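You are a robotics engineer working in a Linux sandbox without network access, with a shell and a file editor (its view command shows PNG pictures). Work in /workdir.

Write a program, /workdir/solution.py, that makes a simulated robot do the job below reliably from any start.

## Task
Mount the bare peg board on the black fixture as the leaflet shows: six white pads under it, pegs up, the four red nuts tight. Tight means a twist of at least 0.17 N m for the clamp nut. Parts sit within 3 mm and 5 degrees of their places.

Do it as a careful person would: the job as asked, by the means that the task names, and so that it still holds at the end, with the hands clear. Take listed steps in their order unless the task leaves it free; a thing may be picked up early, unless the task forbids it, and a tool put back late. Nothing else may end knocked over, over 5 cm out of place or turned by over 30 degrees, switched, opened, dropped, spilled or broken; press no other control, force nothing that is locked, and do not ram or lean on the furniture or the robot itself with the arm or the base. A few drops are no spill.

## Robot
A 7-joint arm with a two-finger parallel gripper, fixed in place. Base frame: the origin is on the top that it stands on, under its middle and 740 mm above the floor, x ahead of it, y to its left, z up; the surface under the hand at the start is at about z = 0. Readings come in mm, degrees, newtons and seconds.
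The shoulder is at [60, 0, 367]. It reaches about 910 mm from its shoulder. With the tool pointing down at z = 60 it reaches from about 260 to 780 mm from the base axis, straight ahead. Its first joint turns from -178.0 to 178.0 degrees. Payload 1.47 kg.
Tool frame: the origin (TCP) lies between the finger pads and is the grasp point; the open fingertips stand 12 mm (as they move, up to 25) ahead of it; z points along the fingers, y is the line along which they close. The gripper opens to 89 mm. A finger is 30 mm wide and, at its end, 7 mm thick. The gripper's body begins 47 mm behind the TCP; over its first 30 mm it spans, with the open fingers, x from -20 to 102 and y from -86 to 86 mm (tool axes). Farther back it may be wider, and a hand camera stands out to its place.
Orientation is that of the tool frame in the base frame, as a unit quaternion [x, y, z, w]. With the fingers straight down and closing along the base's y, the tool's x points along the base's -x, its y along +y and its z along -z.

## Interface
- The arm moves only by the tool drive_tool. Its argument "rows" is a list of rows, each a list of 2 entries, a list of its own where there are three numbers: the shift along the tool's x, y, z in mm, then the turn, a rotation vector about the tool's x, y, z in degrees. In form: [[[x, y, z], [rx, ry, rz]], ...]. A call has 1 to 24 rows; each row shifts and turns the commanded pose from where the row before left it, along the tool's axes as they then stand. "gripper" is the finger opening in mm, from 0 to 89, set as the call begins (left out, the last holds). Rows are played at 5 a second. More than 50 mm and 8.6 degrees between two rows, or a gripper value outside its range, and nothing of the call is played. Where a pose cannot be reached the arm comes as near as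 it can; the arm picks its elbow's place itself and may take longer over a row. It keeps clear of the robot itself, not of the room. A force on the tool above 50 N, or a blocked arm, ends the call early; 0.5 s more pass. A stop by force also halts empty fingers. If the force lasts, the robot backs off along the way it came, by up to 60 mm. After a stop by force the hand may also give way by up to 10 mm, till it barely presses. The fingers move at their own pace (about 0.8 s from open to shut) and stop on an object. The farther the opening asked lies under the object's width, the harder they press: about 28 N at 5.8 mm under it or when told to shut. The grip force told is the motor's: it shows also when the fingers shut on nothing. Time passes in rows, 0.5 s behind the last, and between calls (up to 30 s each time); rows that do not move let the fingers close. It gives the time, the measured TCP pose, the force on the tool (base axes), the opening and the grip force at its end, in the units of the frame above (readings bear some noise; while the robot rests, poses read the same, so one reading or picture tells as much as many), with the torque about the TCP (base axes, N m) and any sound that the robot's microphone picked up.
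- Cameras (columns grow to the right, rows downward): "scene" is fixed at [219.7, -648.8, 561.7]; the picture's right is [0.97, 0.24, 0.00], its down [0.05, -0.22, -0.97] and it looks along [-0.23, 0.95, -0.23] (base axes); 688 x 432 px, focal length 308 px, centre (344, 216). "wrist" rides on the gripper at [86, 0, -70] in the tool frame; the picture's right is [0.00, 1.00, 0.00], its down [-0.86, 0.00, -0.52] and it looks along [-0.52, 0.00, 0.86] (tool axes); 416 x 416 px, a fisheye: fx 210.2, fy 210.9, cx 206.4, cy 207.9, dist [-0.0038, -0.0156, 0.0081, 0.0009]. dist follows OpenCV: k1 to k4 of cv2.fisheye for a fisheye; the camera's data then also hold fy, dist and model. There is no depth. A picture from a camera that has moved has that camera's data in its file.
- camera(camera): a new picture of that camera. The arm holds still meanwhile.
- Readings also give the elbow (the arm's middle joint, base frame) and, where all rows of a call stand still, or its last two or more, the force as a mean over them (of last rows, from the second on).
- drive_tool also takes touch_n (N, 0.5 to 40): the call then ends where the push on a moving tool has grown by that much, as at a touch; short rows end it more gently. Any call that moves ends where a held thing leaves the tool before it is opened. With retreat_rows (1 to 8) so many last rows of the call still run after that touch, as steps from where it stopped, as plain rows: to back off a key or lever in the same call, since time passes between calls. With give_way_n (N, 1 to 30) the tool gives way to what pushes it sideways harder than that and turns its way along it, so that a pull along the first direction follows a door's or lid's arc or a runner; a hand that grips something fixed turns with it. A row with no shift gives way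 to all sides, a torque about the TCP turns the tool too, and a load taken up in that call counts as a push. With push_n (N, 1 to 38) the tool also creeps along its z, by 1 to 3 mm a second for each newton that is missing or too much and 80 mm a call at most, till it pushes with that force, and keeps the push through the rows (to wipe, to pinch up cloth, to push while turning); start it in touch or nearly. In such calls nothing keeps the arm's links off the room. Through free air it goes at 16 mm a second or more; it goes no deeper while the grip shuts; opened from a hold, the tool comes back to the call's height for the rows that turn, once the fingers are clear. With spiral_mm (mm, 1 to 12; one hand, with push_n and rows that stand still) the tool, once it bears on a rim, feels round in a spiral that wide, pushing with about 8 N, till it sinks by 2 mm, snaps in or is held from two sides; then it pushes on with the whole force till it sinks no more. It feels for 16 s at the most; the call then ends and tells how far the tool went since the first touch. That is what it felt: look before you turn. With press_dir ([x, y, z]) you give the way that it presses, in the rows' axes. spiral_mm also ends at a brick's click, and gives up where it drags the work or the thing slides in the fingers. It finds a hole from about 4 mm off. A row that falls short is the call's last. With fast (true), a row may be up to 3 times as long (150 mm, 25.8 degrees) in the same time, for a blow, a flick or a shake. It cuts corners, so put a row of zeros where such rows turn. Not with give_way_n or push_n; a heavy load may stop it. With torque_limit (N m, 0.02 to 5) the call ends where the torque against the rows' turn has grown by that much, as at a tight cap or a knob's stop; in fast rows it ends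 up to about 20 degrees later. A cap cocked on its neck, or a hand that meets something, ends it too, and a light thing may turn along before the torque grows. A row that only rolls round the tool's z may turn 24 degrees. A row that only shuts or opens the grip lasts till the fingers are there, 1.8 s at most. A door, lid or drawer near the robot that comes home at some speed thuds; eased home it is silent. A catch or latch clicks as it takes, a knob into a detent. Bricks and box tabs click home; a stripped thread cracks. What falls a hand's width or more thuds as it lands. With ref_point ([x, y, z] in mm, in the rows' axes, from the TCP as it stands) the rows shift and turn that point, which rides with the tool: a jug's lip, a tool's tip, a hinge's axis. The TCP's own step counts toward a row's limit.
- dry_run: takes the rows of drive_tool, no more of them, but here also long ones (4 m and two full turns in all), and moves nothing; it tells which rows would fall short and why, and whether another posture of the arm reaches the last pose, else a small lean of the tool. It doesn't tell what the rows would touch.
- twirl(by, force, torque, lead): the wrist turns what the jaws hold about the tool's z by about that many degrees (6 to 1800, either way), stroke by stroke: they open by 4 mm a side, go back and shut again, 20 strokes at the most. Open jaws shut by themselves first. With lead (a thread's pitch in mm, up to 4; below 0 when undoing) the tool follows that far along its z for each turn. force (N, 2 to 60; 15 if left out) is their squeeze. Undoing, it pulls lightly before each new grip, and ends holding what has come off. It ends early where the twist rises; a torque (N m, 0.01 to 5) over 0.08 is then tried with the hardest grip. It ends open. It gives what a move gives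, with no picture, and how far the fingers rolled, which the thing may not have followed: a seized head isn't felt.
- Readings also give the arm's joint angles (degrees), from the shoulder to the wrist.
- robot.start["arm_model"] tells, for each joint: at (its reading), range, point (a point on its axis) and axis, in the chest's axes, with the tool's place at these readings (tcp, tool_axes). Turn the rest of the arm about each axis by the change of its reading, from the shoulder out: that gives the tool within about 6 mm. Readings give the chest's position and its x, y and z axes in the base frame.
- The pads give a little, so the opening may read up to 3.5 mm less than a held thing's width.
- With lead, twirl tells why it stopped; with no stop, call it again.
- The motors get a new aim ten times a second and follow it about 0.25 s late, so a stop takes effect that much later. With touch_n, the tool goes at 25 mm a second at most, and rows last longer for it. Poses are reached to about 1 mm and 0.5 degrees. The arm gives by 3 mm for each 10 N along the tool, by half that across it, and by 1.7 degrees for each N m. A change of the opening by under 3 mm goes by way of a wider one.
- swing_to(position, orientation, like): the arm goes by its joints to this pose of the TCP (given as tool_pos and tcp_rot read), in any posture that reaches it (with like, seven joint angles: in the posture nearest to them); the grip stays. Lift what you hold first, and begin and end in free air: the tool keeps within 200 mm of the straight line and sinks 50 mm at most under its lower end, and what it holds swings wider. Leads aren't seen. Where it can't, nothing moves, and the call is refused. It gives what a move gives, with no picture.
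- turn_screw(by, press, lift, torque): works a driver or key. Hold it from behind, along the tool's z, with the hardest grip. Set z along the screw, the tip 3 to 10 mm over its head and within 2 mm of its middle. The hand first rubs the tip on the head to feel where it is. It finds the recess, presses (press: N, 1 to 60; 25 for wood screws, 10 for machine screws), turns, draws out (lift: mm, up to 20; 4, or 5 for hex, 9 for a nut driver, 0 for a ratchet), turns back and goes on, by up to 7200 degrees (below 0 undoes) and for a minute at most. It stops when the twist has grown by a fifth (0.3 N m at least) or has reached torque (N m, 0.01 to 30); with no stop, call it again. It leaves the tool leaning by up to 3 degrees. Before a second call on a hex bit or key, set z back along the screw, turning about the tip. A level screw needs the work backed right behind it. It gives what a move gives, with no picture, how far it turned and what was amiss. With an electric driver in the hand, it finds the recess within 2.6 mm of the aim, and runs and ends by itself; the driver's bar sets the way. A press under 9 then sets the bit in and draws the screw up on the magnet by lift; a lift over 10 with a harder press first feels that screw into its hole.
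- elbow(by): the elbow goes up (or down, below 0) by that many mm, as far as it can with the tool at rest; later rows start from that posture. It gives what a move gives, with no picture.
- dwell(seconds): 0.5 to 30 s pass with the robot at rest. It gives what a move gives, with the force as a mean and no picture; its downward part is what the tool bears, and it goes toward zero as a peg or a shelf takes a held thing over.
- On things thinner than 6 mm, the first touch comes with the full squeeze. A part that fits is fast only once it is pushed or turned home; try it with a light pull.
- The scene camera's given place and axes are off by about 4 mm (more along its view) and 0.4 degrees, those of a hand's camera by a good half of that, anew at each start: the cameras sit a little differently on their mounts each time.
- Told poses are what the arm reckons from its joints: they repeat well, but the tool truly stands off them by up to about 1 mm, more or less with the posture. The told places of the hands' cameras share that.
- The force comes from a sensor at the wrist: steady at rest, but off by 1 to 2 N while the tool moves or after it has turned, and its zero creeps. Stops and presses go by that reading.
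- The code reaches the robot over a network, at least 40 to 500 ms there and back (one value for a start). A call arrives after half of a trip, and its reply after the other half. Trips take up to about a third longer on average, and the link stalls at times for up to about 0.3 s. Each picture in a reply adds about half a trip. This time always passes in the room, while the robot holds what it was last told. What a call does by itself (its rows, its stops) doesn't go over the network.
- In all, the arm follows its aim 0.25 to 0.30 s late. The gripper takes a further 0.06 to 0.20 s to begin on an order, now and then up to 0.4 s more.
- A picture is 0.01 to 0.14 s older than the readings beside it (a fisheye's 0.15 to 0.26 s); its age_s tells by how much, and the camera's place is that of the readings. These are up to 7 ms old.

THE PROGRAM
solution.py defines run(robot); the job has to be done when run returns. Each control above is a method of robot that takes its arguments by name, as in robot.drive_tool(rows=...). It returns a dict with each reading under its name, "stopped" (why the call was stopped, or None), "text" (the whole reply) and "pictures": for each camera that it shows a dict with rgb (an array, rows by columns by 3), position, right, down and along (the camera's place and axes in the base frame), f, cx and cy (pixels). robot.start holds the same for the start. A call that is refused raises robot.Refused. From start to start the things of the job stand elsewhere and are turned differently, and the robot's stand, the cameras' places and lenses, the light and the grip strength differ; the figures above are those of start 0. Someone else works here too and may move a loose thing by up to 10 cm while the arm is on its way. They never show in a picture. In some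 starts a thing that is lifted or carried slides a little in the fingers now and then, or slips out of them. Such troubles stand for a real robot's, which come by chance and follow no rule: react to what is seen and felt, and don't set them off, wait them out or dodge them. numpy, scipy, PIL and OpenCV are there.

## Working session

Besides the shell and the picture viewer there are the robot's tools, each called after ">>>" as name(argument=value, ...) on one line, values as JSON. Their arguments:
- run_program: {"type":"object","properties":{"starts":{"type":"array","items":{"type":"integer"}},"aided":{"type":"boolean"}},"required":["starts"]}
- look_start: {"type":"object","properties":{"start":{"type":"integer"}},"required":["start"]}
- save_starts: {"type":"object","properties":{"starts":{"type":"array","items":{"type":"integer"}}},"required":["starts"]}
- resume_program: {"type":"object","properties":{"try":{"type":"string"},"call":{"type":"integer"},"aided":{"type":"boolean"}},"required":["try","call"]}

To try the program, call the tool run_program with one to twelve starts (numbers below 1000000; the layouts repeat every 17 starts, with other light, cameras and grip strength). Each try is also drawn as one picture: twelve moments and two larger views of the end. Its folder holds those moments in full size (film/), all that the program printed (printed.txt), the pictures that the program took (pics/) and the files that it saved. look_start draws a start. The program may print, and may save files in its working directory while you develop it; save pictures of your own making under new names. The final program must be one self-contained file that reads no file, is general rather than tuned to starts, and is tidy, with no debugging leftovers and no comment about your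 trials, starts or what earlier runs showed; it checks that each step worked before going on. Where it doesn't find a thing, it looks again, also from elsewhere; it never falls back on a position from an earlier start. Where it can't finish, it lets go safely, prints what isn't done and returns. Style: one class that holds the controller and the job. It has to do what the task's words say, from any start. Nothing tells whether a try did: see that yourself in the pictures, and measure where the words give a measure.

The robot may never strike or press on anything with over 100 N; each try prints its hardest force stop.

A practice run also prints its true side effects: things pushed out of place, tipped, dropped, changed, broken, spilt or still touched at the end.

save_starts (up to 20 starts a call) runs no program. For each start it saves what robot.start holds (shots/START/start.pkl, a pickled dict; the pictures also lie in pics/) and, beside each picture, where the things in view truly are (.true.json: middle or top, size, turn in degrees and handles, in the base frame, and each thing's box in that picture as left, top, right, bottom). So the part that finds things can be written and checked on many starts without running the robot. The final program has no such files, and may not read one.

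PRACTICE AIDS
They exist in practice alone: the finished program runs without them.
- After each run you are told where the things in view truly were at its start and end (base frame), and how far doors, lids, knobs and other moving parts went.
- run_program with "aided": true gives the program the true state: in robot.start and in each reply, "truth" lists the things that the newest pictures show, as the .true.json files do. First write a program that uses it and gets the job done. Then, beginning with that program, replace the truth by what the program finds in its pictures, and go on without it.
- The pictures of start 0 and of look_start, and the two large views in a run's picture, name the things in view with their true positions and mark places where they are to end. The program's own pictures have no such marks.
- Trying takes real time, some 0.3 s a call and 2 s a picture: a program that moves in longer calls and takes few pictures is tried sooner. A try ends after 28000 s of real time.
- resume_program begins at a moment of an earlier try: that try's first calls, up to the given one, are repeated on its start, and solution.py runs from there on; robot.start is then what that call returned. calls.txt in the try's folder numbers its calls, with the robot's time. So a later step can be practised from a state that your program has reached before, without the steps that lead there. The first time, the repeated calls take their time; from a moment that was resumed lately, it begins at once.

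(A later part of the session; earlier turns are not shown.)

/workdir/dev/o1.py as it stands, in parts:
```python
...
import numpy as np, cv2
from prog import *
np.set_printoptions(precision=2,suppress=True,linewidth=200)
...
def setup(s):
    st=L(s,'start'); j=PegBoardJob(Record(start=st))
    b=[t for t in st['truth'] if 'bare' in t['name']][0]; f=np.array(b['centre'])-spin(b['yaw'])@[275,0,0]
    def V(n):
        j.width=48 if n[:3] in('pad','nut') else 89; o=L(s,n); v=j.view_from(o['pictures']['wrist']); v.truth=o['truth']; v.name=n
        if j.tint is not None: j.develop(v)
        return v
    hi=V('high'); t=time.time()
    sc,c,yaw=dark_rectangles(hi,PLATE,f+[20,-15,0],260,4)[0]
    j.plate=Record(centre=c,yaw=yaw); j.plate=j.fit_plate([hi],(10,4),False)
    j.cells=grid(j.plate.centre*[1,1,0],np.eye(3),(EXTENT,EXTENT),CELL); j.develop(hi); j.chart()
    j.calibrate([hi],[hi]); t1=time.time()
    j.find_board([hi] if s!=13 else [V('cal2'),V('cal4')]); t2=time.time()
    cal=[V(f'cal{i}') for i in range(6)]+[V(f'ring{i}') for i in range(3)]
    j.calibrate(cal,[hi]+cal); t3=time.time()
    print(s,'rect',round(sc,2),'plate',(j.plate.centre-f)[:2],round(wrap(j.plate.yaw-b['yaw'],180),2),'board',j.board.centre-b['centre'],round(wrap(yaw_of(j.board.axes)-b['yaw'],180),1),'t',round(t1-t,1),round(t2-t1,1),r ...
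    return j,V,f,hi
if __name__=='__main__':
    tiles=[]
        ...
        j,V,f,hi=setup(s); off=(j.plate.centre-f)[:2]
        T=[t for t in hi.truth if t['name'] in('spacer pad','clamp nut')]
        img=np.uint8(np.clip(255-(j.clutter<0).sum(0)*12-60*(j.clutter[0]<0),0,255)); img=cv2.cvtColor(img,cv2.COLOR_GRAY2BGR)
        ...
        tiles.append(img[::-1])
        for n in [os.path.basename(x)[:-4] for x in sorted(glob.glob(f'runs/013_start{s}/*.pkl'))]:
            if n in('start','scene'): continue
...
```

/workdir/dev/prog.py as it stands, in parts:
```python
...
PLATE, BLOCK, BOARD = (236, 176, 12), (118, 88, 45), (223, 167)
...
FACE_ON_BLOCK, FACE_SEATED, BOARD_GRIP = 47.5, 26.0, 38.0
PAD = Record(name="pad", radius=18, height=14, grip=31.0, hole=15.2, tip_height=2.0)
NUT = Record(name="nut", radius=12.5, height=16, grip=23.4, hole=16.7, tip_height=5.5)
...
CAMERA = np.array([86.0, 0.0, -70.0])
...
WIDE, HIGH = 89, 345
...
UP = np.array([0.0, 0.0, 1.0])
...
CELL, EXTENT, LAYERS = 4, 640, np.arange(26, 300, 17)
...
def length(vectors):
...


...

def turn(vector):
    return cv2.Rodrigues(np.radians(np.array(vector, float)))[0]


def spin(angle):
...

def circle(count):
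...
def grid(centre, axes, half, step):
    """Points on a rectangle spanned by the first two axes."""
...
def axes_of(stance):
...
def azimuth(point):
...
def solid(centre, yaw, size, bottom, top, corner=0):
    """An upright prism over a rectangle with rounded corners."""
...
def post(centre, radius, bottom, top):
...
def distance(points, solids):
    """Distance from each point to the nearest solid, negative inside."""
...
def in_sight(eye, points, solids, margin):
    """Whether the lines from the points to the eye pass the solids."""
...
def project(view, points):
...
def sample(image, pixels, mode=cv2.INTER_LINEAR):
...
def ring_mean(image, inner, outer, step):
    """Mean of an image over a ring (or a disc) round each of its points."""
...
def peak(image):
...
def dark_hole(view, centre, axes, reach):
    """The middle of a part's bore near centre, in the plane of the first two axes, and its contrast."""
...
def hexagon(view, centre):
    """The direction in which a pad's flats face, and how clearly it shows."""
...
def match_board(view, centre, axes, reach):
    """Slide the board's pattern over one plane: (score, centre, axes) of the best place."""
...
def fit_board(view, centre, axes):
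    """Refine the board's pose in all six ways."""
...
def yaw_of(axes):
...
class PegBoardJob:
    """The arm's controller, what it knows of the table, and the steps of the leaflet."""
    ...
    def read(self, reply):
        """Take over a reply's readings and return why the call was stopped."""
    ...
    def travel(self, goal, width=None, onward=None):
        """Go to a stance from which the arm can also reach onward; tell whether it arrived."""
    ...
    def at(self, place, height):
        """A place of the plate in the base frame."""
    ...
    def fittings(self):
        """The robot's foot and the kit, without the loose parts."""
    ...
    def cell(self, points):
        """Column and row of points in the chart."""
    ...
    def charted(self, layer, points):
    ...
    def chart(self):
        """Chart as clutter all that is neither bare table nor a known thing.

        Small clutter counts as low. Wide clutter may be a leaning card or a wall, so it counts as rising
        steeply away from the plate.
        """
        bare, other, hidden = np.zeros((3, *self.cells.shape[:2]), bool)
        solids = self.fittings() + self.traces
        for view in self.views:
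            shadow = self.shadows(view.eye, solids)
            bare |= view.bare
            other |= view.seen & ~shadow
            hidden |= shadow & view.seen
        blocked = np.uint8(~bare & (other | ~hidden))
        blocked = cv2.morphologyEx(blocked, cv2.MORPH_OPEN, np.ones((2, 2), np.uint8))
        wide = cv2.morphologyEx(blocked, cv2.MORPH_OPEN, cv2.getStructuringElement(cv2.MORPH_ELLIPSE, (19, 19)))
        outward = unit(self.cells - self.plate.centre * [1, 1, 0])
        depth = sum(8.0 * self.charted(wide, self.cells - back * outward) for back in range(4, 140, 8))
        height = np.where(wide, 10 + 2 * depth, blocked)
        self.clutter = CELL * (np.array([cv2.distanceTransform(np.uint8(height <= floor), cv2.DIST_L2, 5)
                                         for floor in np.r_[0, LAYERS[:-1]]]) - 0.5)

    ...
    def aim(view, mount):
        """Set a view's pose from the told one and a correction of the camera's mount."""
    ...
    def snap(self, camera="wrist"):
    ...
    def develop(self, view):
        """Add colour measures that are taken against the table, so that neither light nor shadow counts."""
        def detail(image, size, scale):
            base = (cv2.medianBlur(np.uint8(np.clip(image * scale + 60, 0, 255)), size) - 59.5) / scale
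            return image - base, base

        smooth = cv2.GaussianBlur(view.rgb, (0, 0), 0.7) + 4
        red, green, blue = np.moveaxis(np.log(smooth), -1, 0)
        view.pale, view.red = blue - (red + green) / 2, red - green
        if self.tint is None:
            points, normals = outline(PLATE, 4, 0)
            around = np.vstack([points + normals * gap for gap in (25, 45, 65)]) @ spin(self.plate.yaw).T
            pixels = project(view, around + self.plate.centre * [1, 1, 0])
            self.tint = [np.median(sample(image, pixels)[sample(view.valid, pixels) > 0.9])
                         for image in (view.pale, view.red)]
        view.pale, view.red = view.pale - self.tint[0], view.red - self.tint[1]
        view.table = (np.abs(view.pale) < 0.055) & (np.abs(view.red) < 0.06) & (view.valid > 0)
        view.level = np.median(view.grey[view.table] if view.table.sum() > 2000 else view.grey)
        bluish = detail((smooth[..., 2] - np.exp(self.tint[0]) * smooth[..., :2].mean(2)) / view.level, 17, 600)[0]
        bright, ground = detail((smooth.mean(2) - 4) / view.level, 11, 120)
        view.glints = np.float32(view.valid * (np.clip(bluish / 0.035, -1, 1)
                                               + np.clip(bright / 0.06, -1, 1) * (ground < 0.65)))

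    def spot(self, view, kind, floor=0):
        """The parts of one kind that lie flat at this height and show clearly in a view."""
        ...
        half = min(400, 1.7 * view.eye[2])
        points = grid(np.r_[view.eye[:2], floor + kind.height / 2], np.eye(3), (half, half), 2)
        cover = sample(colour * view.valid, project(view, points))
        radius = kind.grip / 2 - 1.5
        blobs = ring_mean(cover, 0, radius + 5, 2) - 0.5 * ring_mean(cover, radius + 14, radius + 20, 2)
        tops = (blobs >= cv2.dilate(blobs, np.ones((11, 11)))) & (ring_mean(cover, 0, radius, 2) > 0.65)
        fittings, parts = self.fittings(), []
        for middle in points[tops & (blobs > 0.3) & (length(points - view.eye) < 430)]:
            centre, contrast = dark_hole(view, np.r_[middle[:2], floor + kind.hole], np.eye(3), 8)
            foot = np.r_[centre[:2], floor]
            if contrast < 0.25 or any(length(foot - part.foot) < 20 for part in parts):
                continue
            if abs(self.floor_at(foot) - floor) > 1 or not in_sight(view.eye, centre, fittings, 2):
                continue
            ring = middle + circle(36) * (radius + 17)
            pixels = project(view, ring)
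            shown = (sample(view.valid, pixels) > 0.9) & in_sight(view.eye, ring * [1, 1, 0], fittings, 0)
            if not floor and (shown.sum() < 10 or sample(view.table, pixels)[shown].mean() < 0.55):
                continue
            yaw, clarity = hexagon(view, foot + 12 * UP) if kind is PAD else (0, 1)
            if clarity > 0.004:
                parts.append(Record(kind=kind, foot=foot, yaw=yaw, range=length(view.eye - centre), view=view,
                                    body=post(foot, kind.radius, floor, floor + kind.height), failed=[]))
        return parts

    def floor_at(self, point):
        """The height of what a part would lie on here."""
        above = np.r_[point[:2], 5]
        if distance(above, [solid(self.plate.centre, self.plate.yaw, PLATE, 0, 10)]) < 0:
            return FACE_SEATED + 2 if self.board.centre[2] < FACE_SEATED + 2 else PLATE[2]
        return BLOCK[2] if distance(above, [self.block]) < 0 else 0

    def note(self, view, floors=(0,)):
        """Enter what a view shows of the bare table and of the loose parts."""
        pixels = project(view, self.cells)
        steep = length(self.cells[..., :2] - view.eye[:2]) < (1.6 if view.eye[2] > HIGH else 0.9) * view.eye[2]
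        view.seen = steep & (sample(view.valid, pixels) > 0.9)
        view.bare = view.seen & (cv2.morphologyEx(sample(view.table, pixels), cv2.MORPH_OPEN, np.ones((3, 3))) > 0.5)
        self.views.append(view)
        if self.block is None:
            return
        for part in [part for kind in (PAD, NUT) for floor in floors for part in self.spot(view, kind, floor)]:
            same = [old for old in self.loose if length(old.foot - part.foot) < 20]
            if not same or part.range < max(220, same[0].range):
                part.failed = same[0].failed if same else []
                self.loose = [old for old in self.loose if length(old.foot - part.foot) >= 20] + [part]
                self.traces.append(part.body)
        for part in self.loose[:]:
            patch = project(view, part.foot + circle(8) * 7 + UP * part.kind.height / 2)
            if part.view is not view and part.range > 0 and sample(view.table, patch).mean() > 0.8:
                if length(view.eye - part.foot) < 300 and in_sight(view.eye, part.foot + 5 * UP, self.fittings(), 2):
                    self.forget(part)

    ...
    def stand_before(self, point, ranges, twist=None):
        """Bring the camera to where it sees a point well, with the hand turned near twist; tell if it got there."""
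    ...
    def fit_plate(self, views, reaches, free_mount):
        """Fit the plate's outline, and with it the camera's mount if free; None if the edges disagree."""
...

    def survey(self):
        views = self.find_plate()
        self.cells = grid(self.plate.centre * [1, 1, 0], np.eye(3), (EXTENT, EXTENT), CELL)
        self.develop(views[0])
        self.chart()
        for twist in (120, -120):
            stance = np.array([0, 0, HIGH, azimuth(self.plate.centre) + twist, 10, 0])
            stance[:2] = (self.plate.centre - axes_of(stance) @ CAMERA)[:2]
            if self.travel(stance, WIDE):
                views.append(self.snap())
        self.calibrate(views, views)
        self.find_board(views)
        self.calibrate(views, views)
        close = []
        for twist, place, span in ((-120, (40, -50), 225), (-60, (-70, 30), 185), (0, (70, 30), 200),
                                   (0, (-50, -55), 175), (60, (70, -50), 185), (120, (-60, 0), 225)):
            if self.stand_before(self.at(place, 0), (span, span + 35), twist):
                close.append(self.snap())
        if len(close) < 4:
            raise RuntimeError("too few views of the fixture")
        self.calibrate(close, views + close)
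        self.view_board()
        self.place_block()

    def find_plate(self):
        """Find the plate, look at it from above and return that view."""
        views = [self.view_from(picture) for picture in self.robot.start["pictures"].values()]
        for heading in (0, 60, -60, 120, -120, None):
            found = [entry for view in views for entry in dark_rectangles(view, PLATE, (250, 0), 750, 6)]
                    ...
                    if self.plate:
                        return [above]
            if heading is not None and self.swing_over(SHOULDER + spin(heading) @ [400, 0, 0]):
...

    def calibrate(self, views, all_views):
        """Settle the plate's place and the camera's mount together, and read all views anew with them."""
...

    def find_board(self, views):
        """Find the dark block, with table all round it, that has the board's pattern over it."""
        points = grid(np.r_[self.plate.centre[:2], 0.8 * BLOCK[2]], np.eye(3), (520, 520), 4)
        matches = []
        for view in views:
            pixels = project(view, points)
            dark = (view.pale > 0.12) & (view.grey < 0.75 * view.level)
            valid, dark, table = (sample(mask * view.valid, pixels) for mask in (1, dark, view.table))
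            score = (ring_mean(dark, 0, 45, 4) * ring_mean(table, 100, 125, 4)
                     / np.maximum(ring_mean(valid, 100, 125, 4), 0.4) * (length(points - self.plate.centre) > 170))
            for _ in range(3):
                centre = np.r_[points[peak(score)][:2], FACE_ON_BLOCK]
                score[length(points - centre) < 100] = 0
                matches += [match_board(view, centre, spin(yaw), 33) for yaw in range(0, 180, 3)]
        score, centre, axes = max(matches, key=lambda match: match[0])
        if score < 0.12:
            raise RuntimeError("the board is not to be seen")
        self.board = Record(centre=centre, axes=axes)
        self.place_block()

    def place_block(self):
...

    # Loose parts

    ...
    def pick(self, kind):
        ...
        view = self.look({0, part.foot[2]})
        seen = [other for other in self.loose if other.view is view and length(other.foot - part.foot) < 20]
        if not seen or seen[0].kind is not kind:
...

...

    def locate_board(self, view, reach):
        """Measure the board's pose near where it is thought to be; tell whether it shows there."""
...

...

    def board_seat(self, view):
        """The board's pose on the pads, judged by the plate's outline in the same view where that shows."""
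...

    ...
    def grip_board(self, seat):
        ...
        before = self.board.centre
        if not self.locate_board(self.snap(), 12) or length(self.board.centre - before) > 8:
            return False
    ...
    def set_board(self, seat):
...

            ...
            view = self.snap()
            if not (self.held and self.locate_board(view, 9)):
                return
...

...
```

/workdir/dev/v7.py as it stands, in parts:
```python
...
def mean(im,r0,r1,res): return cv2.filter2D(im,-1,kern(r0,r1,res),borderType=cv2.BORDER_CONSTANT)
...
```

View /workdir/dev/a.png

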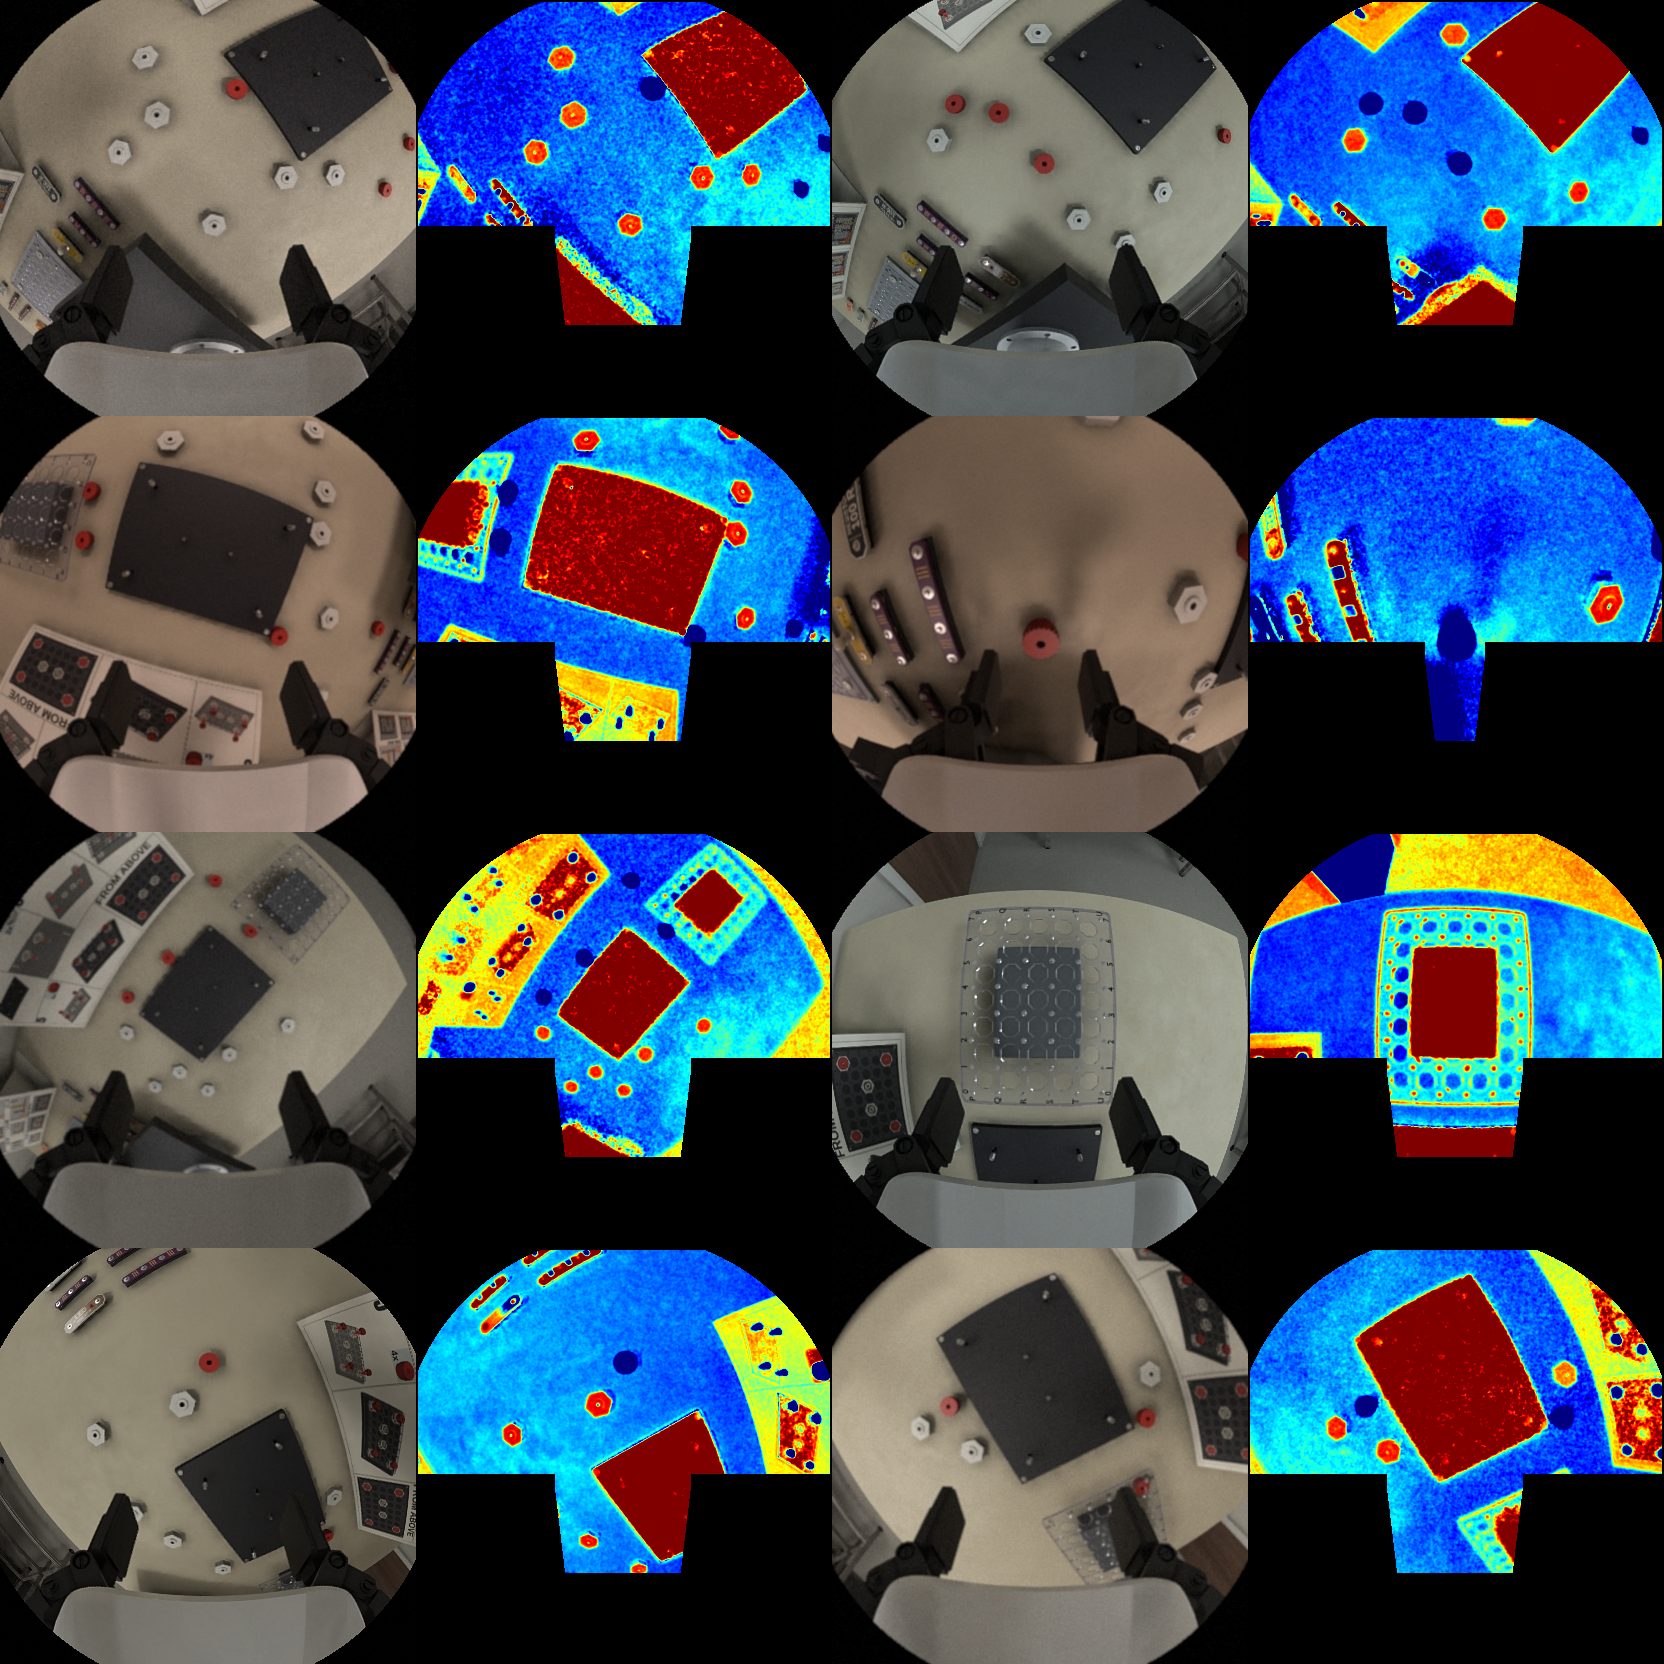

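```bash
cd /workdir && python - <<'EOF'
s=open('dev/prog.py').read()
a=s.index('    def find_board(self, views):'); b=s.index('    # Loose parts')
s=s[:a]+'''    def find_board(self, views):
        """Look closely at each dark block with table all round it until the board's pattern shows over one."""
        points = grid(np.r_[self.plate.centre[:2], 0.8 * BLOCK[2]], np.eye(3), (520, 520), 4)
        scores = []
        for view in views:
            pixels = project(view, points)
            dark = (view.pale > 0.12) & (view.grey < 0.75 * view.level)
            valid, dark, table = (sample(mask * view.valid, pixels) for mask in (1, dark, view.table))
            scores.append(ring_mean(dark, 0, 45, 4) * ring_mean(table, 100, 125, 4)
                          / np.maximum(ring_mean(valid, 100, 125, 4), 0.6))
        score = np.max(scores, 0) * (distance(points, self.fittings()) > 90)
        for _ in range(3):
            centre = np.r_[points[peak(score)][:2], FACE_ON_BLOCK]
            score[length(points - centre) < 100] = 0
            if self.view_board(Record(centre=centre, axes=np.eye(3))):
                self.block = solid(self.board.centre, yaw_of(self.board.axes), np.add(BLOCK, 2), 0, BLOCK[2])
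                return
        raise RuntimeError("the board is not to be seen")

'''+s[b:]

a=s.index('    def survey(self):'); b=s.index('    def find_plate(self):')
s=s[:a]+'''    def survey(self):
        """Find the plate, calibrate the camera on it, and find the board and the parts that show so far."""
        high = [self.find_plate()]
        self.cells = grid(self.plate.centre * [1, 1, 0], np.eye(3), (EXTENT, EXTENT), CELL)
        self.develop(high[0])
        self.chart()
        for twist in (120, -120):
            stance = np.array([0, 0, HIGH, azimuth(self.plate.centre) + twist, 10, 0])
            stance[:2] = (self.plate.centre - axes_of(stance) @ CAMERA)[:2]
            if self.travel(stance, WIDE):
                high.append(self.snap())
        self.calibrate(high)
        self.review(high)
        close = []
        for twist, place, span in ((-120, (40, -50), 225), (-60, (-70, 30), 185), (0, (70, 30), 200),
                                   (0, (-50, -55), 175), (60, (70, -50), 185), (120, (-60, 0), 225)):
            if self.stand_before(self.at(place, 0), (span, span + 35), twist):
                close.append(self.snap())
        if len(close) < 4:
            raise RuntimeError("too few views of the fixture")
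        self.calibrate(close)
        self.review(high + close)
        self.find_board(high)
        self.review(high + close)

'''+s[b:]
s=s.replace("                        return [above]","                        return above")
a=s.index('    def calibrate(self'); b=s.index('    def find_board(self')
s=s[:a]+'''    def calibrate(self, views):
        """Settle the plate's place and the camera's mount together."""
        plate = self.fit_plate(views, (14, 8, 4, 4), True)
        if plate is None:
            raise RuntimeError("the views of the fixture disagree")
        self.plate, self.mount = plate, plate.mount

    def review(self, views):
        """Read these views anew with what is known now."""
        self.views = []
        for view in views:
            self.aim(view, self.mount)
            self.note(view)
        self.chart()

'''+s[b:]

a=s.index('    def locate_board(self'); b=s.index('    def board_seat(self')
s=s[:a]+'''    def locate_board(self, view, guess, reach):
        """Measure the board's pose, searching ever wider round a guess; tell whether it shows."""
        searches = [((0,), (0,), range(-6, 7, 2)), ((0,), (0,), range(-90, 90, 3)),
                    ((0, -20, -40), (0, -8, 8), range(-30, 31, 4))]
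        for lifts, tilts, turns in searches if reach > 20 else searches[:1]:
            matches = [match_board(view, guess.centre + lift * UP, guess.axes @ turn((roll, pitch, 0)) @ spin(yaw), reach)
                       for lift, roll, pitch, yaw in product(lifts, tilts, tilts, turns)]
            matches.sort(key=lambda match: -match[0])
            board = max((fit_board(view, *match[1:]) for match in matches[:len(matches) // 40 + 1]),
                        key=lambda fit: fit.score)
            if board.score > 0.42:
                self.board = board
                return True
        return False

    def view_board(self, guess):
        """Look for the board near a guess from several sides; return the view that shows it, if any."""
        for span, twist in ((190, 0), (230, 60), (230, -60)):
            if self.stand_before(guess.centre, (span, span + 40, span + 80), twist):
                view = self.snap()
                if self.locate_board(view, guess, 120):
                    return view
        return None

    def recheck_board(self):
        view = self.view_board(self.board)
        if view is None:
            raise RuntimeError("the board is not to be seen")
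        return view

'''+s[b:]
s=s.replace('self.locate_board(self.snap(), 12)','self.locate_board(self.snap(), self.board, 12)').replace('self.locate_board(view, 9)','self.locate_board(view, self.board, 9)')
s=s.replace('self.view_board()','self.recheck_board()')
s=s.replace('''        view.table = (np.abs(view.pale) < 0.055) & (np.abs(view.red) < 0.06) & (view.valid > 0)''','''        view.table = (np.abs(view.pale + 0.025) < 0.075) & (np.abs(view.red - 0.02) < 0.08) & (view.valid > 0)''')
open('dev/prog.py','w').write(s)

t=open('dev/o1.py').read()
t=t.replace("j.calibrate([hi],[hi])","j.calibrate([hi]); j.review([hi])")
t=t.replace("j.find_board([hi] if s!=13 else [V('cal2'),V('cal4')]); t2=time.time()","t2=time.time()")
t=t.replace("j.calibrate(cal,[hi]+cal); t3","""j.calibrate(cal); j.review([hi]+cal)
    j.view_board=lambda g: j.locate_board(V('brd1'),g,120)
    j.find_board([hi] if s!=13 else [hi,V('cal2'),V('cal4')]); j.review([hi]+cal); t3""")
open('dev/o1.py','w').write(t)
EOF
cat > dev/o4.py <<'EOF'
import sys; sys.path.insert(0,'dev')
src=open('dev/prog.py').read()
src=src.replace("body=post(foot, kind.radius, floor, floor + kind.height), failed=[]","body=post(foot, kind.radius, floor, floor + kind.height), failed=[], dbg=[contrast, clarity*100, (sample(view.valid, pixels) > 0.9).mean(), shown.mean(), sample(view.table, pixels)[shown].mean(), length(centre[:2]-middle[:2]), np.median(sample(view.grey,project(view,centre+circle(12)*10)))/view.level, sample(view.table,project(view,middle+circle(24)*(radius+10))).mean()]")
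open('dev/prog_dbg.py','w').write(src)
exec(open('dev/o1.py').read().split("if __name__")[0].replace('from prog import','from prog_dbg import'))
rec=[];tiles=[]
for s in [0,2,4,5,6,7,8,9,13,14]:
    j,V,f,hi=setup(s); off=(j.plate.centre-f)[:2]
    T=[t for t in hi.truth if t['name'] in('spacer pad','clamp nut')]
    img=np.uint8(np.clip(255-(j.clutter<0).sum(0)*10-60*(j.clutter[0]<0),0,255)); img=cv2.cvtColor(img,cv2.COLOR_GRAY2BGR)
    img[distance(j.cells+[0,0,10],j.fittings())<0]=(255,150,0); img[distance(j.cells+[0,0,70],j.fittings())<0]=(150,150,0)
    for p in j.loose: cv2.circle(img,tuple(map(int,j.cell(p.foot))),4,(0,0,255) if p.kind is NUT else (0,180,0),-1)
    for t in T: cv2.circle(img,tuple(map(int,j.cell(np.array(t['centre'])))),7,(255,0,255),1)
    tiles.append(img[::-1])
    for n in [os.path.basename(x)[:-4] for x in sorted(glob.glob(f'runs/013_start{s}/*.pkl'))]:
        if n in('start','scene'): continue
        v=V(n)
        for kind in(PAD,NUT):
            TT=[t for t in v.truth if t['name'].endswith(kind.name)]; used=set()
            for d in j.spot(v,kind):
                e=[length(d.foot[:2]-off-t['centre'][:2]) for t in TT]; k=int(np.argmin(e)) if e else -1
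                if k<0 or e[k]>5: print('   FALSE',n,kind.name,d.foot,round(d.range),round(e[k]) if e else None,np.array(d.dbg))
                else: used.add(k); rec.append([kind is PAD,n[:3] in('pad','nut') and d.range<190]+d.dbg)
            for k,t in enumerate(TT):
                c=np.array(t['centre'],float); rng=length(v.eye-c); ang=np.degrees(np.arccos((v.eye[2]-7)/rng))
                if k not in used and ang<48 and rng<340 and sample(v.valid,project(v,c+circle(4)*20)).min()>0.9 and in_sight(v.eye,c+[0,0,8],j.fittings(),2): print('   miss',n,kind.name,c,round(rng),round(ang))
rec=np.array(rec,float)
for k in(1,0):
    for h in(0,1):
        m=rec[(rec[:,0]==k)&(rec[:,1]==h)][:,2:]; print('pad' if k else 'nut','hover' if h else '',len(m)); print(np.percentile(m,[0,3,10,50,100],axis=0))
cv2.imwrite('dev/a.png',cv2.resize(np.vstack([np.hstack(tiles[:5]),np.hstack(tiles[5:])]),None,fx=1.2,fy=1.2))
EOF
python dev/o4.py
```

```text
0 rect 0.83 plate [-1.16 -0.73] 0.08 board [-0.84 -0.89  0.2 ] 0.0 t 0.3 0.0 4.3 13
   FALSE ring0 pad [ 13.49 355.23   0.  ] 374 147 [0.26 2.   1.   1.   0.88 7.95 0.71 0.7 ]
   FALSE ring0 pad [ 17.99 392.98   0.  ] 382 158 [0.33 1.1  1.   1.   0.89 7.89 0.66 0.83]
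   FALSE ring0 pad [377.49 414.48   0.  ] 328 118 [0.9  2.73 0.56 0.56 1.   7.97 0.   0.54]
2 rect 0.85 plate [ 0.49 -0.2 ] -0.15 board [ 0.21 -0.57  0.8 ] -0.2 t 0.3 0.0 7.9 12
   FALSE brd1 pad [657.93 503.88   0.  ] 284 376 [0.48 0.58 0.81 0.81 0.59 7.85 0.49 0.3 ]
   FALSE cal2 pad [200.57 318.51   0.  ] 332 9 [0.9  1.72 0.56 0.56 1.   7.75 0.   0.54]
   FALSE cal4 pad [648.07 492.1    0.  ] 403 361 [0.34 0.87 0.64 0.64 0.63 7.76 0.53 0.36]
   FALSE nut1 pad [-33.09 406.84   0.  ] 177 180 [0.38 1.18 0.75 0.75 0.96 7.83 0.8  0.82]
   FALSE nut1 nut [272.16 363.59   0.  ] 210 10 [  0.82 100.     0.5    0.5    1.     6.9    0.     0.57]
   FALSE ring0 pad [-37.88 445.98   0.  ] 388 177 [0.28 1.96 1.   1.   0.89 7.02 0.74 0.71]
4 rect 0.88 plate [0.41 1.13] 0.11 board [-28.26 -27.37   0.45] -89.9 t 0.3 0.0 14.1 14
   FALSE brd0 pad [ 448.32 -629.09    0.  ] 324 159 [0.52 1.45 0.69 0.69 0.73 3.05 0.34 0.47]
   FALSE cal1 pad [ 368.02 -489.64    0.  ] 238 7 [0.89 1.15 0.58 0.47 1.   7.85 0.   0.58]
   FALSE ring0 pad [180.79 -18.76   0.  ] 342 155 [0.42 1.1  1.   1.   0.89 7.   0.81 0.86]
   FALSE ring0 pad [356.04  34.74   0.  ] 378 154 [0.36 1.04 0.69 0.69 0.82 7.98 0.67 0.53]
   FALSE ring0 pad [398.04  42.49   0.  ] 395 165 [0.36 1.91 1.   1.   0.86 3.58 0.68 0.79]
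   FALSE ring2 pad [ 213.22 -636.89    0.  ] 334 207 [0.26 1.64 1.   0.67 0.66 6.31 0.4  0.21]
5 rect 0.83 plate [ 0.29 -0.79] -0.39 board [ 0.52 -0.92  1.45] -0.4 t 0.3 0.0 5.5 11
   FALSE nut0 pad [233.27 211.46   0.  ] 260 15 [0.71 1.8  0.61 0.61 1.   7.95 0.   0.6 ]
   FALSE ring0 pad [-31.2  406.55   0.  ] 373 254 [0.29 0.44 1.   1.   0.86 7.99 0.67 0.83]
   FALSE ring0 pad [-37.95 446.3    0.  ] 390 286 [0.27 1.39 1.   1.   0.87 3.09 0.73 0.75]
6 rect 0.78 plate [-1.44  0.45] 0.07 board [-0.89  0.41  1.5 ] 0.1 t 0.3 0.0 9.5 12
   FALSE brd0 pad [ 755.59 -118.54    0.  ] 327 402 [0.53 1.25 0.67 0.67 0.76 7.85 0.35 0.34]
   miss nut1 nut [ 560. -222.    8.] 164 38
   FALSE ring0 pad [220.56 279.09   0.  ] 385 143 [0.33 3.02 1.   1.   0.88 7.98 0.68 0.66]
   FALSE ring0 pad [242.06 293.34   0.  ] 387 158 [0.37 0.81 1.   1.   0.82 6.13 0.65 0.67]
7 rect 0.77 plate [-0.62  0.71] -0.04 board [-0.89  0.74  0.03] -0.1 t 0.3 0.0 4.9 11
   FALSE brd0 pad [787.39 449.78   0.  ] 328 334 [0.5  0.71 0.92 0.92 0.66 2.8  0.43 0.51]
   FALSE brd1 pad [786.41 451.96   0.  ] 287 333 [0.54 0.52 0.64 0.64 0.74 5.39 0.35 0.41]
   FALSE brd1 pad [781.41 517.96   0.  ] 339 353 [0.5  0.41 0.42 0.42 0.6  8.   0.46 0.26]
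   FALSE ring0 pad [110.61 396.15   0.  ] 392 221 [0.36 3.25 1.   1.   0.89 5.27 0.7  0.74]
8 rect 0.85 plate [1.04 0.75] -0.12 board [1.51 0.25 0.76] -0.1 t 0.3 0.0 8.3 12
   FALSE brd1 pad [631.91 500.02   0.  ] 284 177 [0.39 1.02 0.64 0.64 0.78 7.95 0.52 0.49]
   FALSE cal1 pad [469.14 436.03   0.  ] 245 5 [0.69 0.84 0.56 0.56 1.   7.99 0.   0.63]
   FALSE cal4 pad [640.6  499.24   0.  ] 406 185 [0.39 1.07 0.61 0.61 0.75 7.83 0.51 0.42]
   FALSE cal5 pad [150.94 472.12   0.  ] 365 7 [0.72 2.38 0.28 0.28 1.   8.   0.06 0.34]
   FALSE ring0 pad [-34.21 407.98   0.  ] 377 152 [0.27 1.53 1.   1.   0.89 7.97 0.67 0.69]
   FALSE ring0 pad [-39.21 447.23   0.  ] 392 165 [0.29 1.35 1.   1.   0.84 5.26 0.72 0.68]
9 rect 0.86 plate [-0.22 -0.15] -0.02 board [-0.24 -0.45  0.86] -0.0 t 0.3 0.0 10.9 13
   FALSE brd0 pad [630.15 498.04   0.  ] 326 396 [0.49 1.16 0.78 0.78 0.73 3.81 0.4  0.52]
   FALSE brd1 pad [630.09 499.58   0.  ] 286 396 [0.5  1.49 0.64 0.64 0.78 7.95 0.34 0.54]
   FALSE cal4 pad [640.25 499.29   0.  ] 406 406 [0.46 1.22 0.61 0.61 0.76 5.4  0.51 0.42]
   FALSE ring0 pad [-32.56 406.44   0.  ] 375 187 [0.36 1.02 1.   1.   0.87 7.79 0.67 0.84]
   FALSE ring0 pad [-41.06 448.44   0.  ] 394 227 [0.33 1.63 1.   1.   0.88 7.75 0.75 0.78]
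13 rect 0.78 plate [-0.63 -0.51] 0.01 board [-0.5  -0.24  0.65] 0.2 t 0.3 0.0 5.4 9
   FALSE cal5 pad [ 400.71 -253.39    0.  ] 310 128 [0.51 0.6  0.69 0.69 0.67 4.51 0.54 0.42]
   FALSE pad2 pad [462.25 277.15   0.  ] 134 8 [0.89 0.93 0.61 0.61 1.   7.97 0.   0.62]
   FALSE ring2 pad [532.81 156.7    0.  ] 331 8 [0.86 0.64 0.58 0.58 1.   7.99 0.   0.62]
14 rect 0.84 plate [-1.89  0.31] -0.08 board [-1.54 -0.01  0.5 ] -0.1 t 0.3 0.0 8.0 12
   FALSE brd0 pad [ 791.68 -108.99    0.  ] 318 246 [0.51 1.22 0.89 0.89 0.62 2.57 0.48 0.5 ]
   FALSE brd1 pad [ 792.55 -108.16    0.  ] 275 246 [0.57 1.05 0.67 0.67 0.77 4.78 0.34 0.46]
   FALSE brd1 pad [845.05 -46.91   0.  ] 338 281 [0.54 0.96 0.44 0.44 0.56 8.   0.39 0.23]
   FALSE cal4 pad [ 797.66 -115.16    0.  ] 402 254 [0.54 0.73 0.56 0.56 0.87 6.15 0.54 0.4 ]
   FALSE ring0 pad [284.98 344.28   0.  ] 396 163 [0.36 3.03 1.   1.   0.86 4.65 0.8  0.78]
pad  369
[[ 0.26  1.18  0.36  0.36  0.97  0.    0.58  0.42]
 [ 0.34  1.51  0.56  0.53  1.    0.75  0.8   0.58]
 [ 0.39  1.82  0.64  0.61  1.    1.27  1.    0.68]
 [ 0.55  3.31  1.    1.    1.    3.4   1.23  1.  ]
 [ 0.8  11.88  1.    1.    1.    8.    1.54  1.  ]]
pad hover 60
[[ 0.46  2.32  0.53  0.53  0.98  0.79  0.66  0.55]
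 [ 0.47  2.64  0.56  0.55  0.99  1.19  0.75  0.58]
 [ 0.59  3.09  0.78  0.61  1.    1.59  0.78  0.72]
 [ 0.69  4.56  0.83  0.81  1.    3.33  1.02  0.96]
 [ 0.88 13.6   1.    1.    1.    7.52  1.57  1.  ]]
nut  232
[[  0.26 100.     0.5    0.36   0.73   0.5    0.     0.38]
 [  0.29 100.     0.56   0.53   0.84   0.79   0.38   0.55]
 [  0.34 100.     0.69   0.61   0.96   1.25   0.45   0.61]
 [  0.48 100.     1.     0.89   1.     2.5    0.55   0.84]
 [  0.89 100.     1.     1.     1.     8.     0.95   1.  ]]
nut hover 39
[[  0.42 100.     0.53   0.42   0.91   0.56   0.33   0.51]
 [  0.52 100.     0.64   0.48   0.95   1.26   0.35   0.55]
 [  0.56 100.     0.76   0.53   0.97   1.57   0.43   0.7 ]
 [  0.66 100.     0.89   0.83   1.     2.7    0.51   0.95]
 [  0.8  100.     1.     1.     1.     4.65   0.91   1.  ]]/workdir/dev/o4.py:25: RuntimeWarning: invalid value encountered in arccos
  c=np.array(t['centre'],float); rng=length(v.eye-c); ang=np.degrees(np.arccos((v.eye[2]-7)/rng))
```

View /workdir/dev/a.png

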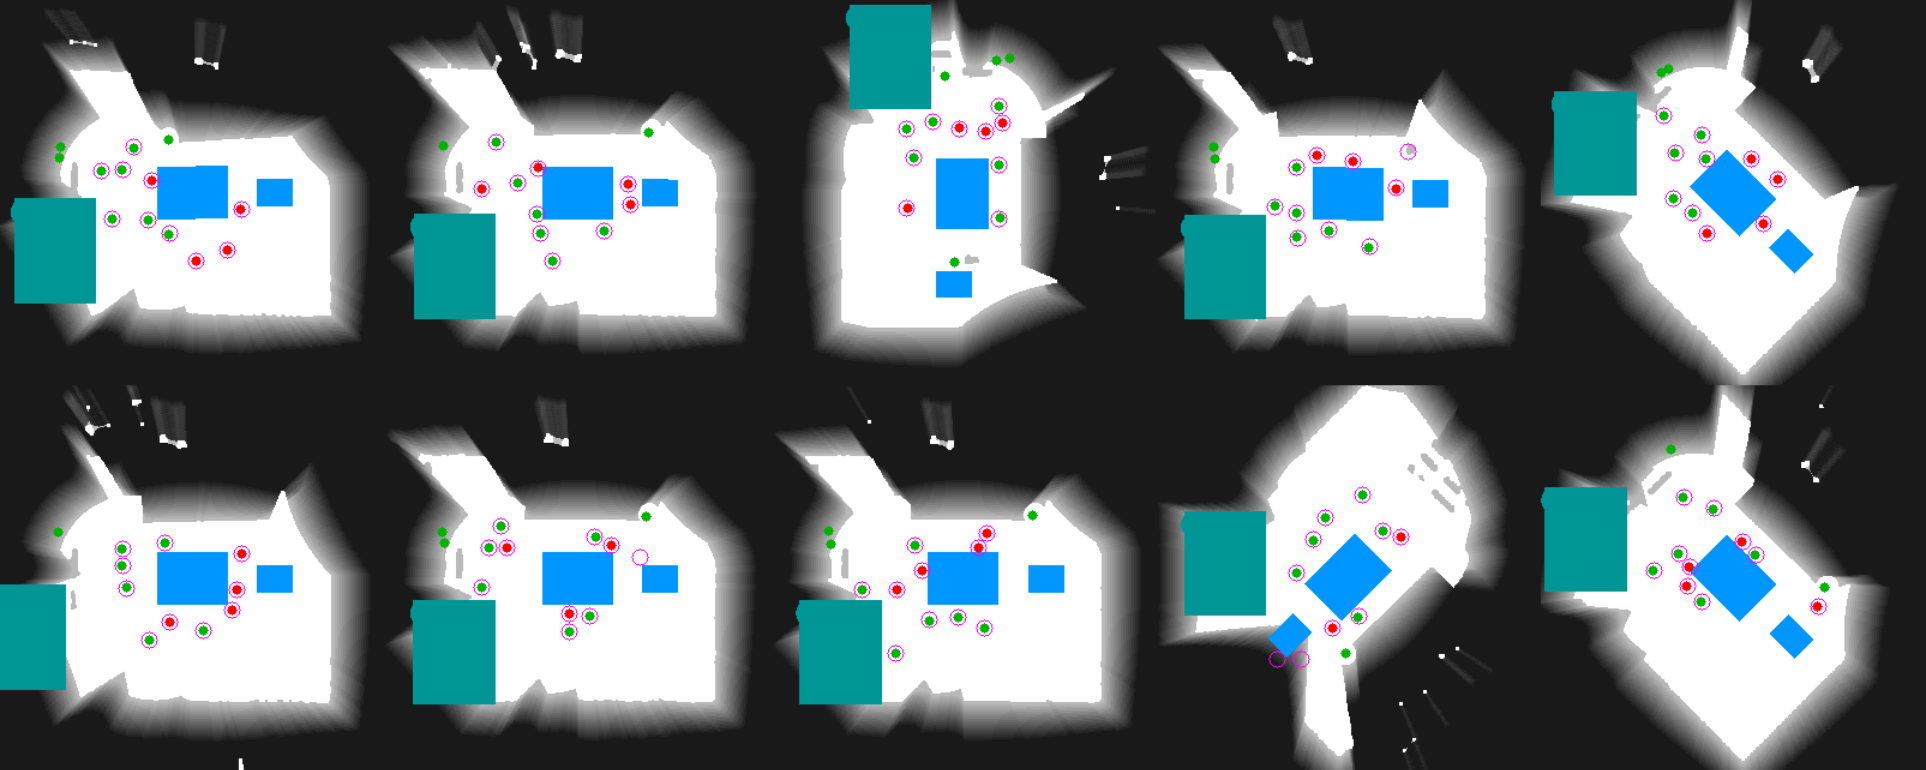

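```bash
cd /workdir && python - <<'EOF'
s=open('dev/prog.py').read()
a=s.index("            centre, contrast = dark_hole(view, np.r_[middle[:2]"); b=s.index('    def floor_at(self')
s=s[:a]+'''            centre, contrast = dark_hole(view, np.r_[middle[:2], floor + kind.hole], np.eye(3), 9)
            foot = np.r_[centre[:2], floor]
            if contrast < 0.25 or length(foot[:2] - middle[:2]) > 8.5 or abs(self.floor_at(foot) - floor) > 1:
                continue
            whole = sample(view.valid, project(view, centre + circle(12) * 9)).min() > 0.9
            if not whole or not in_sight(view.eye, centre, fittings, 2) or any(near(foot, p.foot) for p in parts):
                continue
            ring = middle + circle(36) * (radius + 17)
            pixels = project(view, ring)
            shown = (sample(view.valid, pixels) > 0.9) & in_sight(view.eye, ring * [1, 1, 0], fittings, 0)
            alone = 1 if floor else sample(view.table, pixels)[shown].sum() / max(shown.sum(), 10)
            yaw, clarity = hexagon(view, foot + 12 * UP) if kind is PAD else (0, 1)
            if alone > 0.93 and clarity > 0.0125 or alone > 0.6 and clarity > 0.022 and contrast > 0.42:
                parts.append(Record(kind=kind, foot=foot, yaw=yaw, range=length(view.eye - centre), view=view,
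                                    body=post(foot, kind.radius, floor, floor + kind.height), failed=[]))
        return parts

'''+s[b:]
s=s.replace('''def turn(vector):''','''def near(first, second):
    """Whether two sightings are of the same part."""
    return length(first - second) < 20


def turn(vector):''')
s=s.replace("if length(old.foot - part.foot) < 20]","if near(old.foot, part.foot)]").replace("if length(old.foot - part.foot) >= 20]","if not near(old.foot, part.foot)]").replace("length(other.foot - part.foot) < 20]","near(other.foot, part.foot)]")
s=s.replace("if part.view is not view and part.range > 0 and","if part.view is not view and")
s=s.replace("in searches if reach > 20 else searches[:1]:","in searches[1:] if reach > 20 else searches[:1]:")
s=s.replace('''        blocked = np.uint8(~bare & (other | ~hidden))
        blocked = cv2.morphologyEx(blocked, cv2.MORPH_OPEN, np.ones((2, 2), np.uint8))
''','''        regions = cv2.connectedComponents(cv2.morphologyEx(np.uint8(bare | hidden & ~other), cv2.MORPH_CLOSE,
                                                           np.ones((3, 3))))[1]
        blocked = np.uint8((regions == 0) | (regions != self.charted(regions, self.plate.centre)))
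''')
open('dev/prog.py','w').write(s)
EOF
cat > dev/log.py <<'EOF'


# ---- development log (not part of the final program) ----
import pickle, time as _time, traceback
np.set_printoptions(precision=1, suppress=True, linewidth=220)
_LOG = []
class _Proxy:
    def __init__(s, r): s.r = r; s.start = r.start; s.Refused = r.Refused; s.n = 0; s.truth = r.start.get('truth'); _LOG.append(('start', None, r.start))
    def __getattr__(s, name):
        def call(**k):
            s.n += 1
            try: o = getattr(s.r, name)(**k)
            except s.r.Refused as x:
                print(f'    #{s.n} {name} REFUSED {x}'); _LOG.append((name, k, 'refused')); raise
            _LOG.append((name, k, o)); s.truth = o.get('truth') or s.truth
            opt = {a: b for a, b in k.items() if a not in ('rows', 'position', 'orientation', 'like')}
            if name == 'dry_run':
                if 'would fall short' in o: print(f'    #{s.n} dry_run short', str(o['would fall short'])[:200])
            elif name == 'camera': print(f'    #{s.n} camera')
            elif o['stopped'] or name != 'drive_tool' or len(k['rows']) > 1:
                print(f"    #{s.n} {name[:5]} {len(k.get('rows', []))} {opt or ''} t={o['time']} p={o['tool_pos']} w={o['width']} g={o['grip_force']} F={o['ft_force']} j={np.round(o['joint angles']).astype(int).tolist()} {str(o['stopped'] or '')[:(400 if name == 'twirl' else 90)]} {o.get('fingers rolled', '')} {o.get('sound', '')}")
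            return o
        return call
def _short(v):
    if isinstance(v, Record):
        if hasattr(v, 'picture'): return 'view'
        if hasattr(v, 'name'): return v.name
        if hasattr(v, 'foot'): return f'{v.kind.name}@{v.foot}'
        if hasattr(v, 'yaw'): return f'plate {v.centre} {v.yaw:.2f} mount {v.mount[:3]} {np.round(v.mount[3:]*10)}'
        if hasattr(v, 'axes'): return f'board {v.centre} {Rotation.from_matrix(v.axes).as_euler("ZYX", degrees=True)} {getattr(v, "score", 0):.2f}'
    if isinstance(v, list): return f'[{len(v)}]'
    if isinstance(v, np.ndarray) and v.size > 6: return '[..]'
    if isinstance(v, float): return f'{v:.1f}'
    return str(v)
def _trace(name, after=None):
    f = getattr(PegBoardJob, name)
    def g(self, *a, **k):
        if name not in ('pad_error', 'fit_plate', 'held_offset', 'locate_board', 'board_sits', 'look', 'review'): print(f'>{name}', *map(_short, a))
        r = f(self, *a, **k)
        if r is not None or after or name in ('held_offset', 'pad_error', 'fit_plate'): print(f'<{name}', _short(r), after(self) if after else '')
        return r
    setattr(PegBoardJob, name, g)
def _loose(j): return ' '.join(f'{p.kind.name[0]}({p.foot[0]:.0f},{p.foot[1]:.0f}{"," + str(int(p.foot[2])) if p.foot[2] else ""})' for p in j.loose)
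for _n in ('fit_plate', 'search', 'close_on', 'held_offset', 'set_aside', 'thread_on', 'pad_error', 'square_pad', 'board_sits', 'grip_board', 'set_board', 'tighten', 'unwind', 'pick', 'leave', 'recheck_board'):
    if hasattr(PegBoardJob, _n): _trace(_n)
_trace('locate_board', lambda j: _short(j.board)); _trace('look', _loose); _trace('review', _loose)
_travel = PegBoardJob.travel
def _tr(self, goal, *a, **k):
    r = _travel(self, goal, *a, **k)
    if not r: print('  travel FAILED', goal)
    return r
PegBoardJob.travel = _tr
def run(robot):
    t = _time.time()
    try: PegBoardJob(_Proxy(robot)).run()
    except Exception: print('CRASH', traceback.format_exc())
    print('real seconds', round(_time.time() - t))
    pickle.dump(_LOG, open('log.pkl', 'wb'))
EOF
cat > dev/build.sh <<'EOF'
#!/bin/sh
cd /workdir && cat dev/prog.py dev/log.py > solution.py && python -c "import solution" && echo built
EOF
chmod +x dev/build.sh; dev/build.sh; python dev/o4.py 2>&1 | grep -v '^ \[\|^\[\['
```

```text
built
/workdir/dev/o4.py:25: RuntimeWarning: invalid value encountered in arccos
  c=np.array(t['centre'],float); rng=length(v.eye-c); ang=np.degrees(np.arccos((v.eye[2]-7)/rng))
0 rect 0.83 plate [-1.16 -0.73] 0.08 board [-0.84 -0.89  0.2 ] 0.0 t 0.3 0.0 5.0 10
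2 rect 0.85 plate [ 0.49 -0.2 ] -0.15 board [ 0.21 -0.57  0.8 ] -0.2 t 0.3 0.0 8.6 9
   miss cal0 nut [587. 251.   8.] 328 33
   miss cal0 nut [577. 320.   8.] 321 31
   miss cal1 nut [587. 251.   8.] 265 43
   miss cal2 nut [587. 251.   8.] 319 34
   miss cal4 nut [587. 251.   8.] 319 34
   miss cal4 nut [577. 320.   8.] 313 32
4 rect 0.88 plate [0.41 1.13] 0.11 board [-0.29  0.67  0.33] 0.1 t 0.3 0.0 15.5 10
5 rect 0.83 plate [ 0.29 -0.79] -0.39 board [ 0.52 -0.92  1.45] -0.4 t 0.3 0.0 6.3 9
   miss cal0 nut [571. 309.   8.] 320 30
   miss cal4 nut [571. 309.   8.] 310 31
6 rect 0.78 plate [-1.44  0.45] 0.07 board [-0.89  0.41  1.5 ] 0.1 t 0.3 0.0 9.7 10
   miss cal4 nut [608. -76.   8.] 306 30
   miss nut1 nut [ 560. -222.    8.] 164 38
7 rect 0.77 plate [-0.62  0.71] -0.04 board [-0.89  0.74  0.03] -0.1 t 0.3 0.0 5.2 10
   miss cal0 nut [482.  96.   8.] 323 30
   miss cal2 nut [723. 323.   8.] 324 34
   miss cal4 nut [723. 323.   8.] 325 34
8 rect 0.85 plate [1.04 0.75] -0.12 board [1.51 0.25 0.76] -0.1 t 0.3 0.0 9.1 9
9 rect 0.86 plate [-0.22 -0.15] -0.02 board [-0.24 -0.45  0.86] -0.0 t 0.3 0.0 12.4 10
13 rect 0.78 plate [-0.63 -0.51] 0.01 board [-0.5  -0.24  0.65] 0.2 t 0.3 0.0 6.0 8
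14 rect 0.84 plate [-1.89  0.31] -0.08 board [-1.54 -0.01  0.5 ] -0.1 t 0.3 0.0 8.1 10
pad  326
pad hover 56
nut  192
nut hover 37
```

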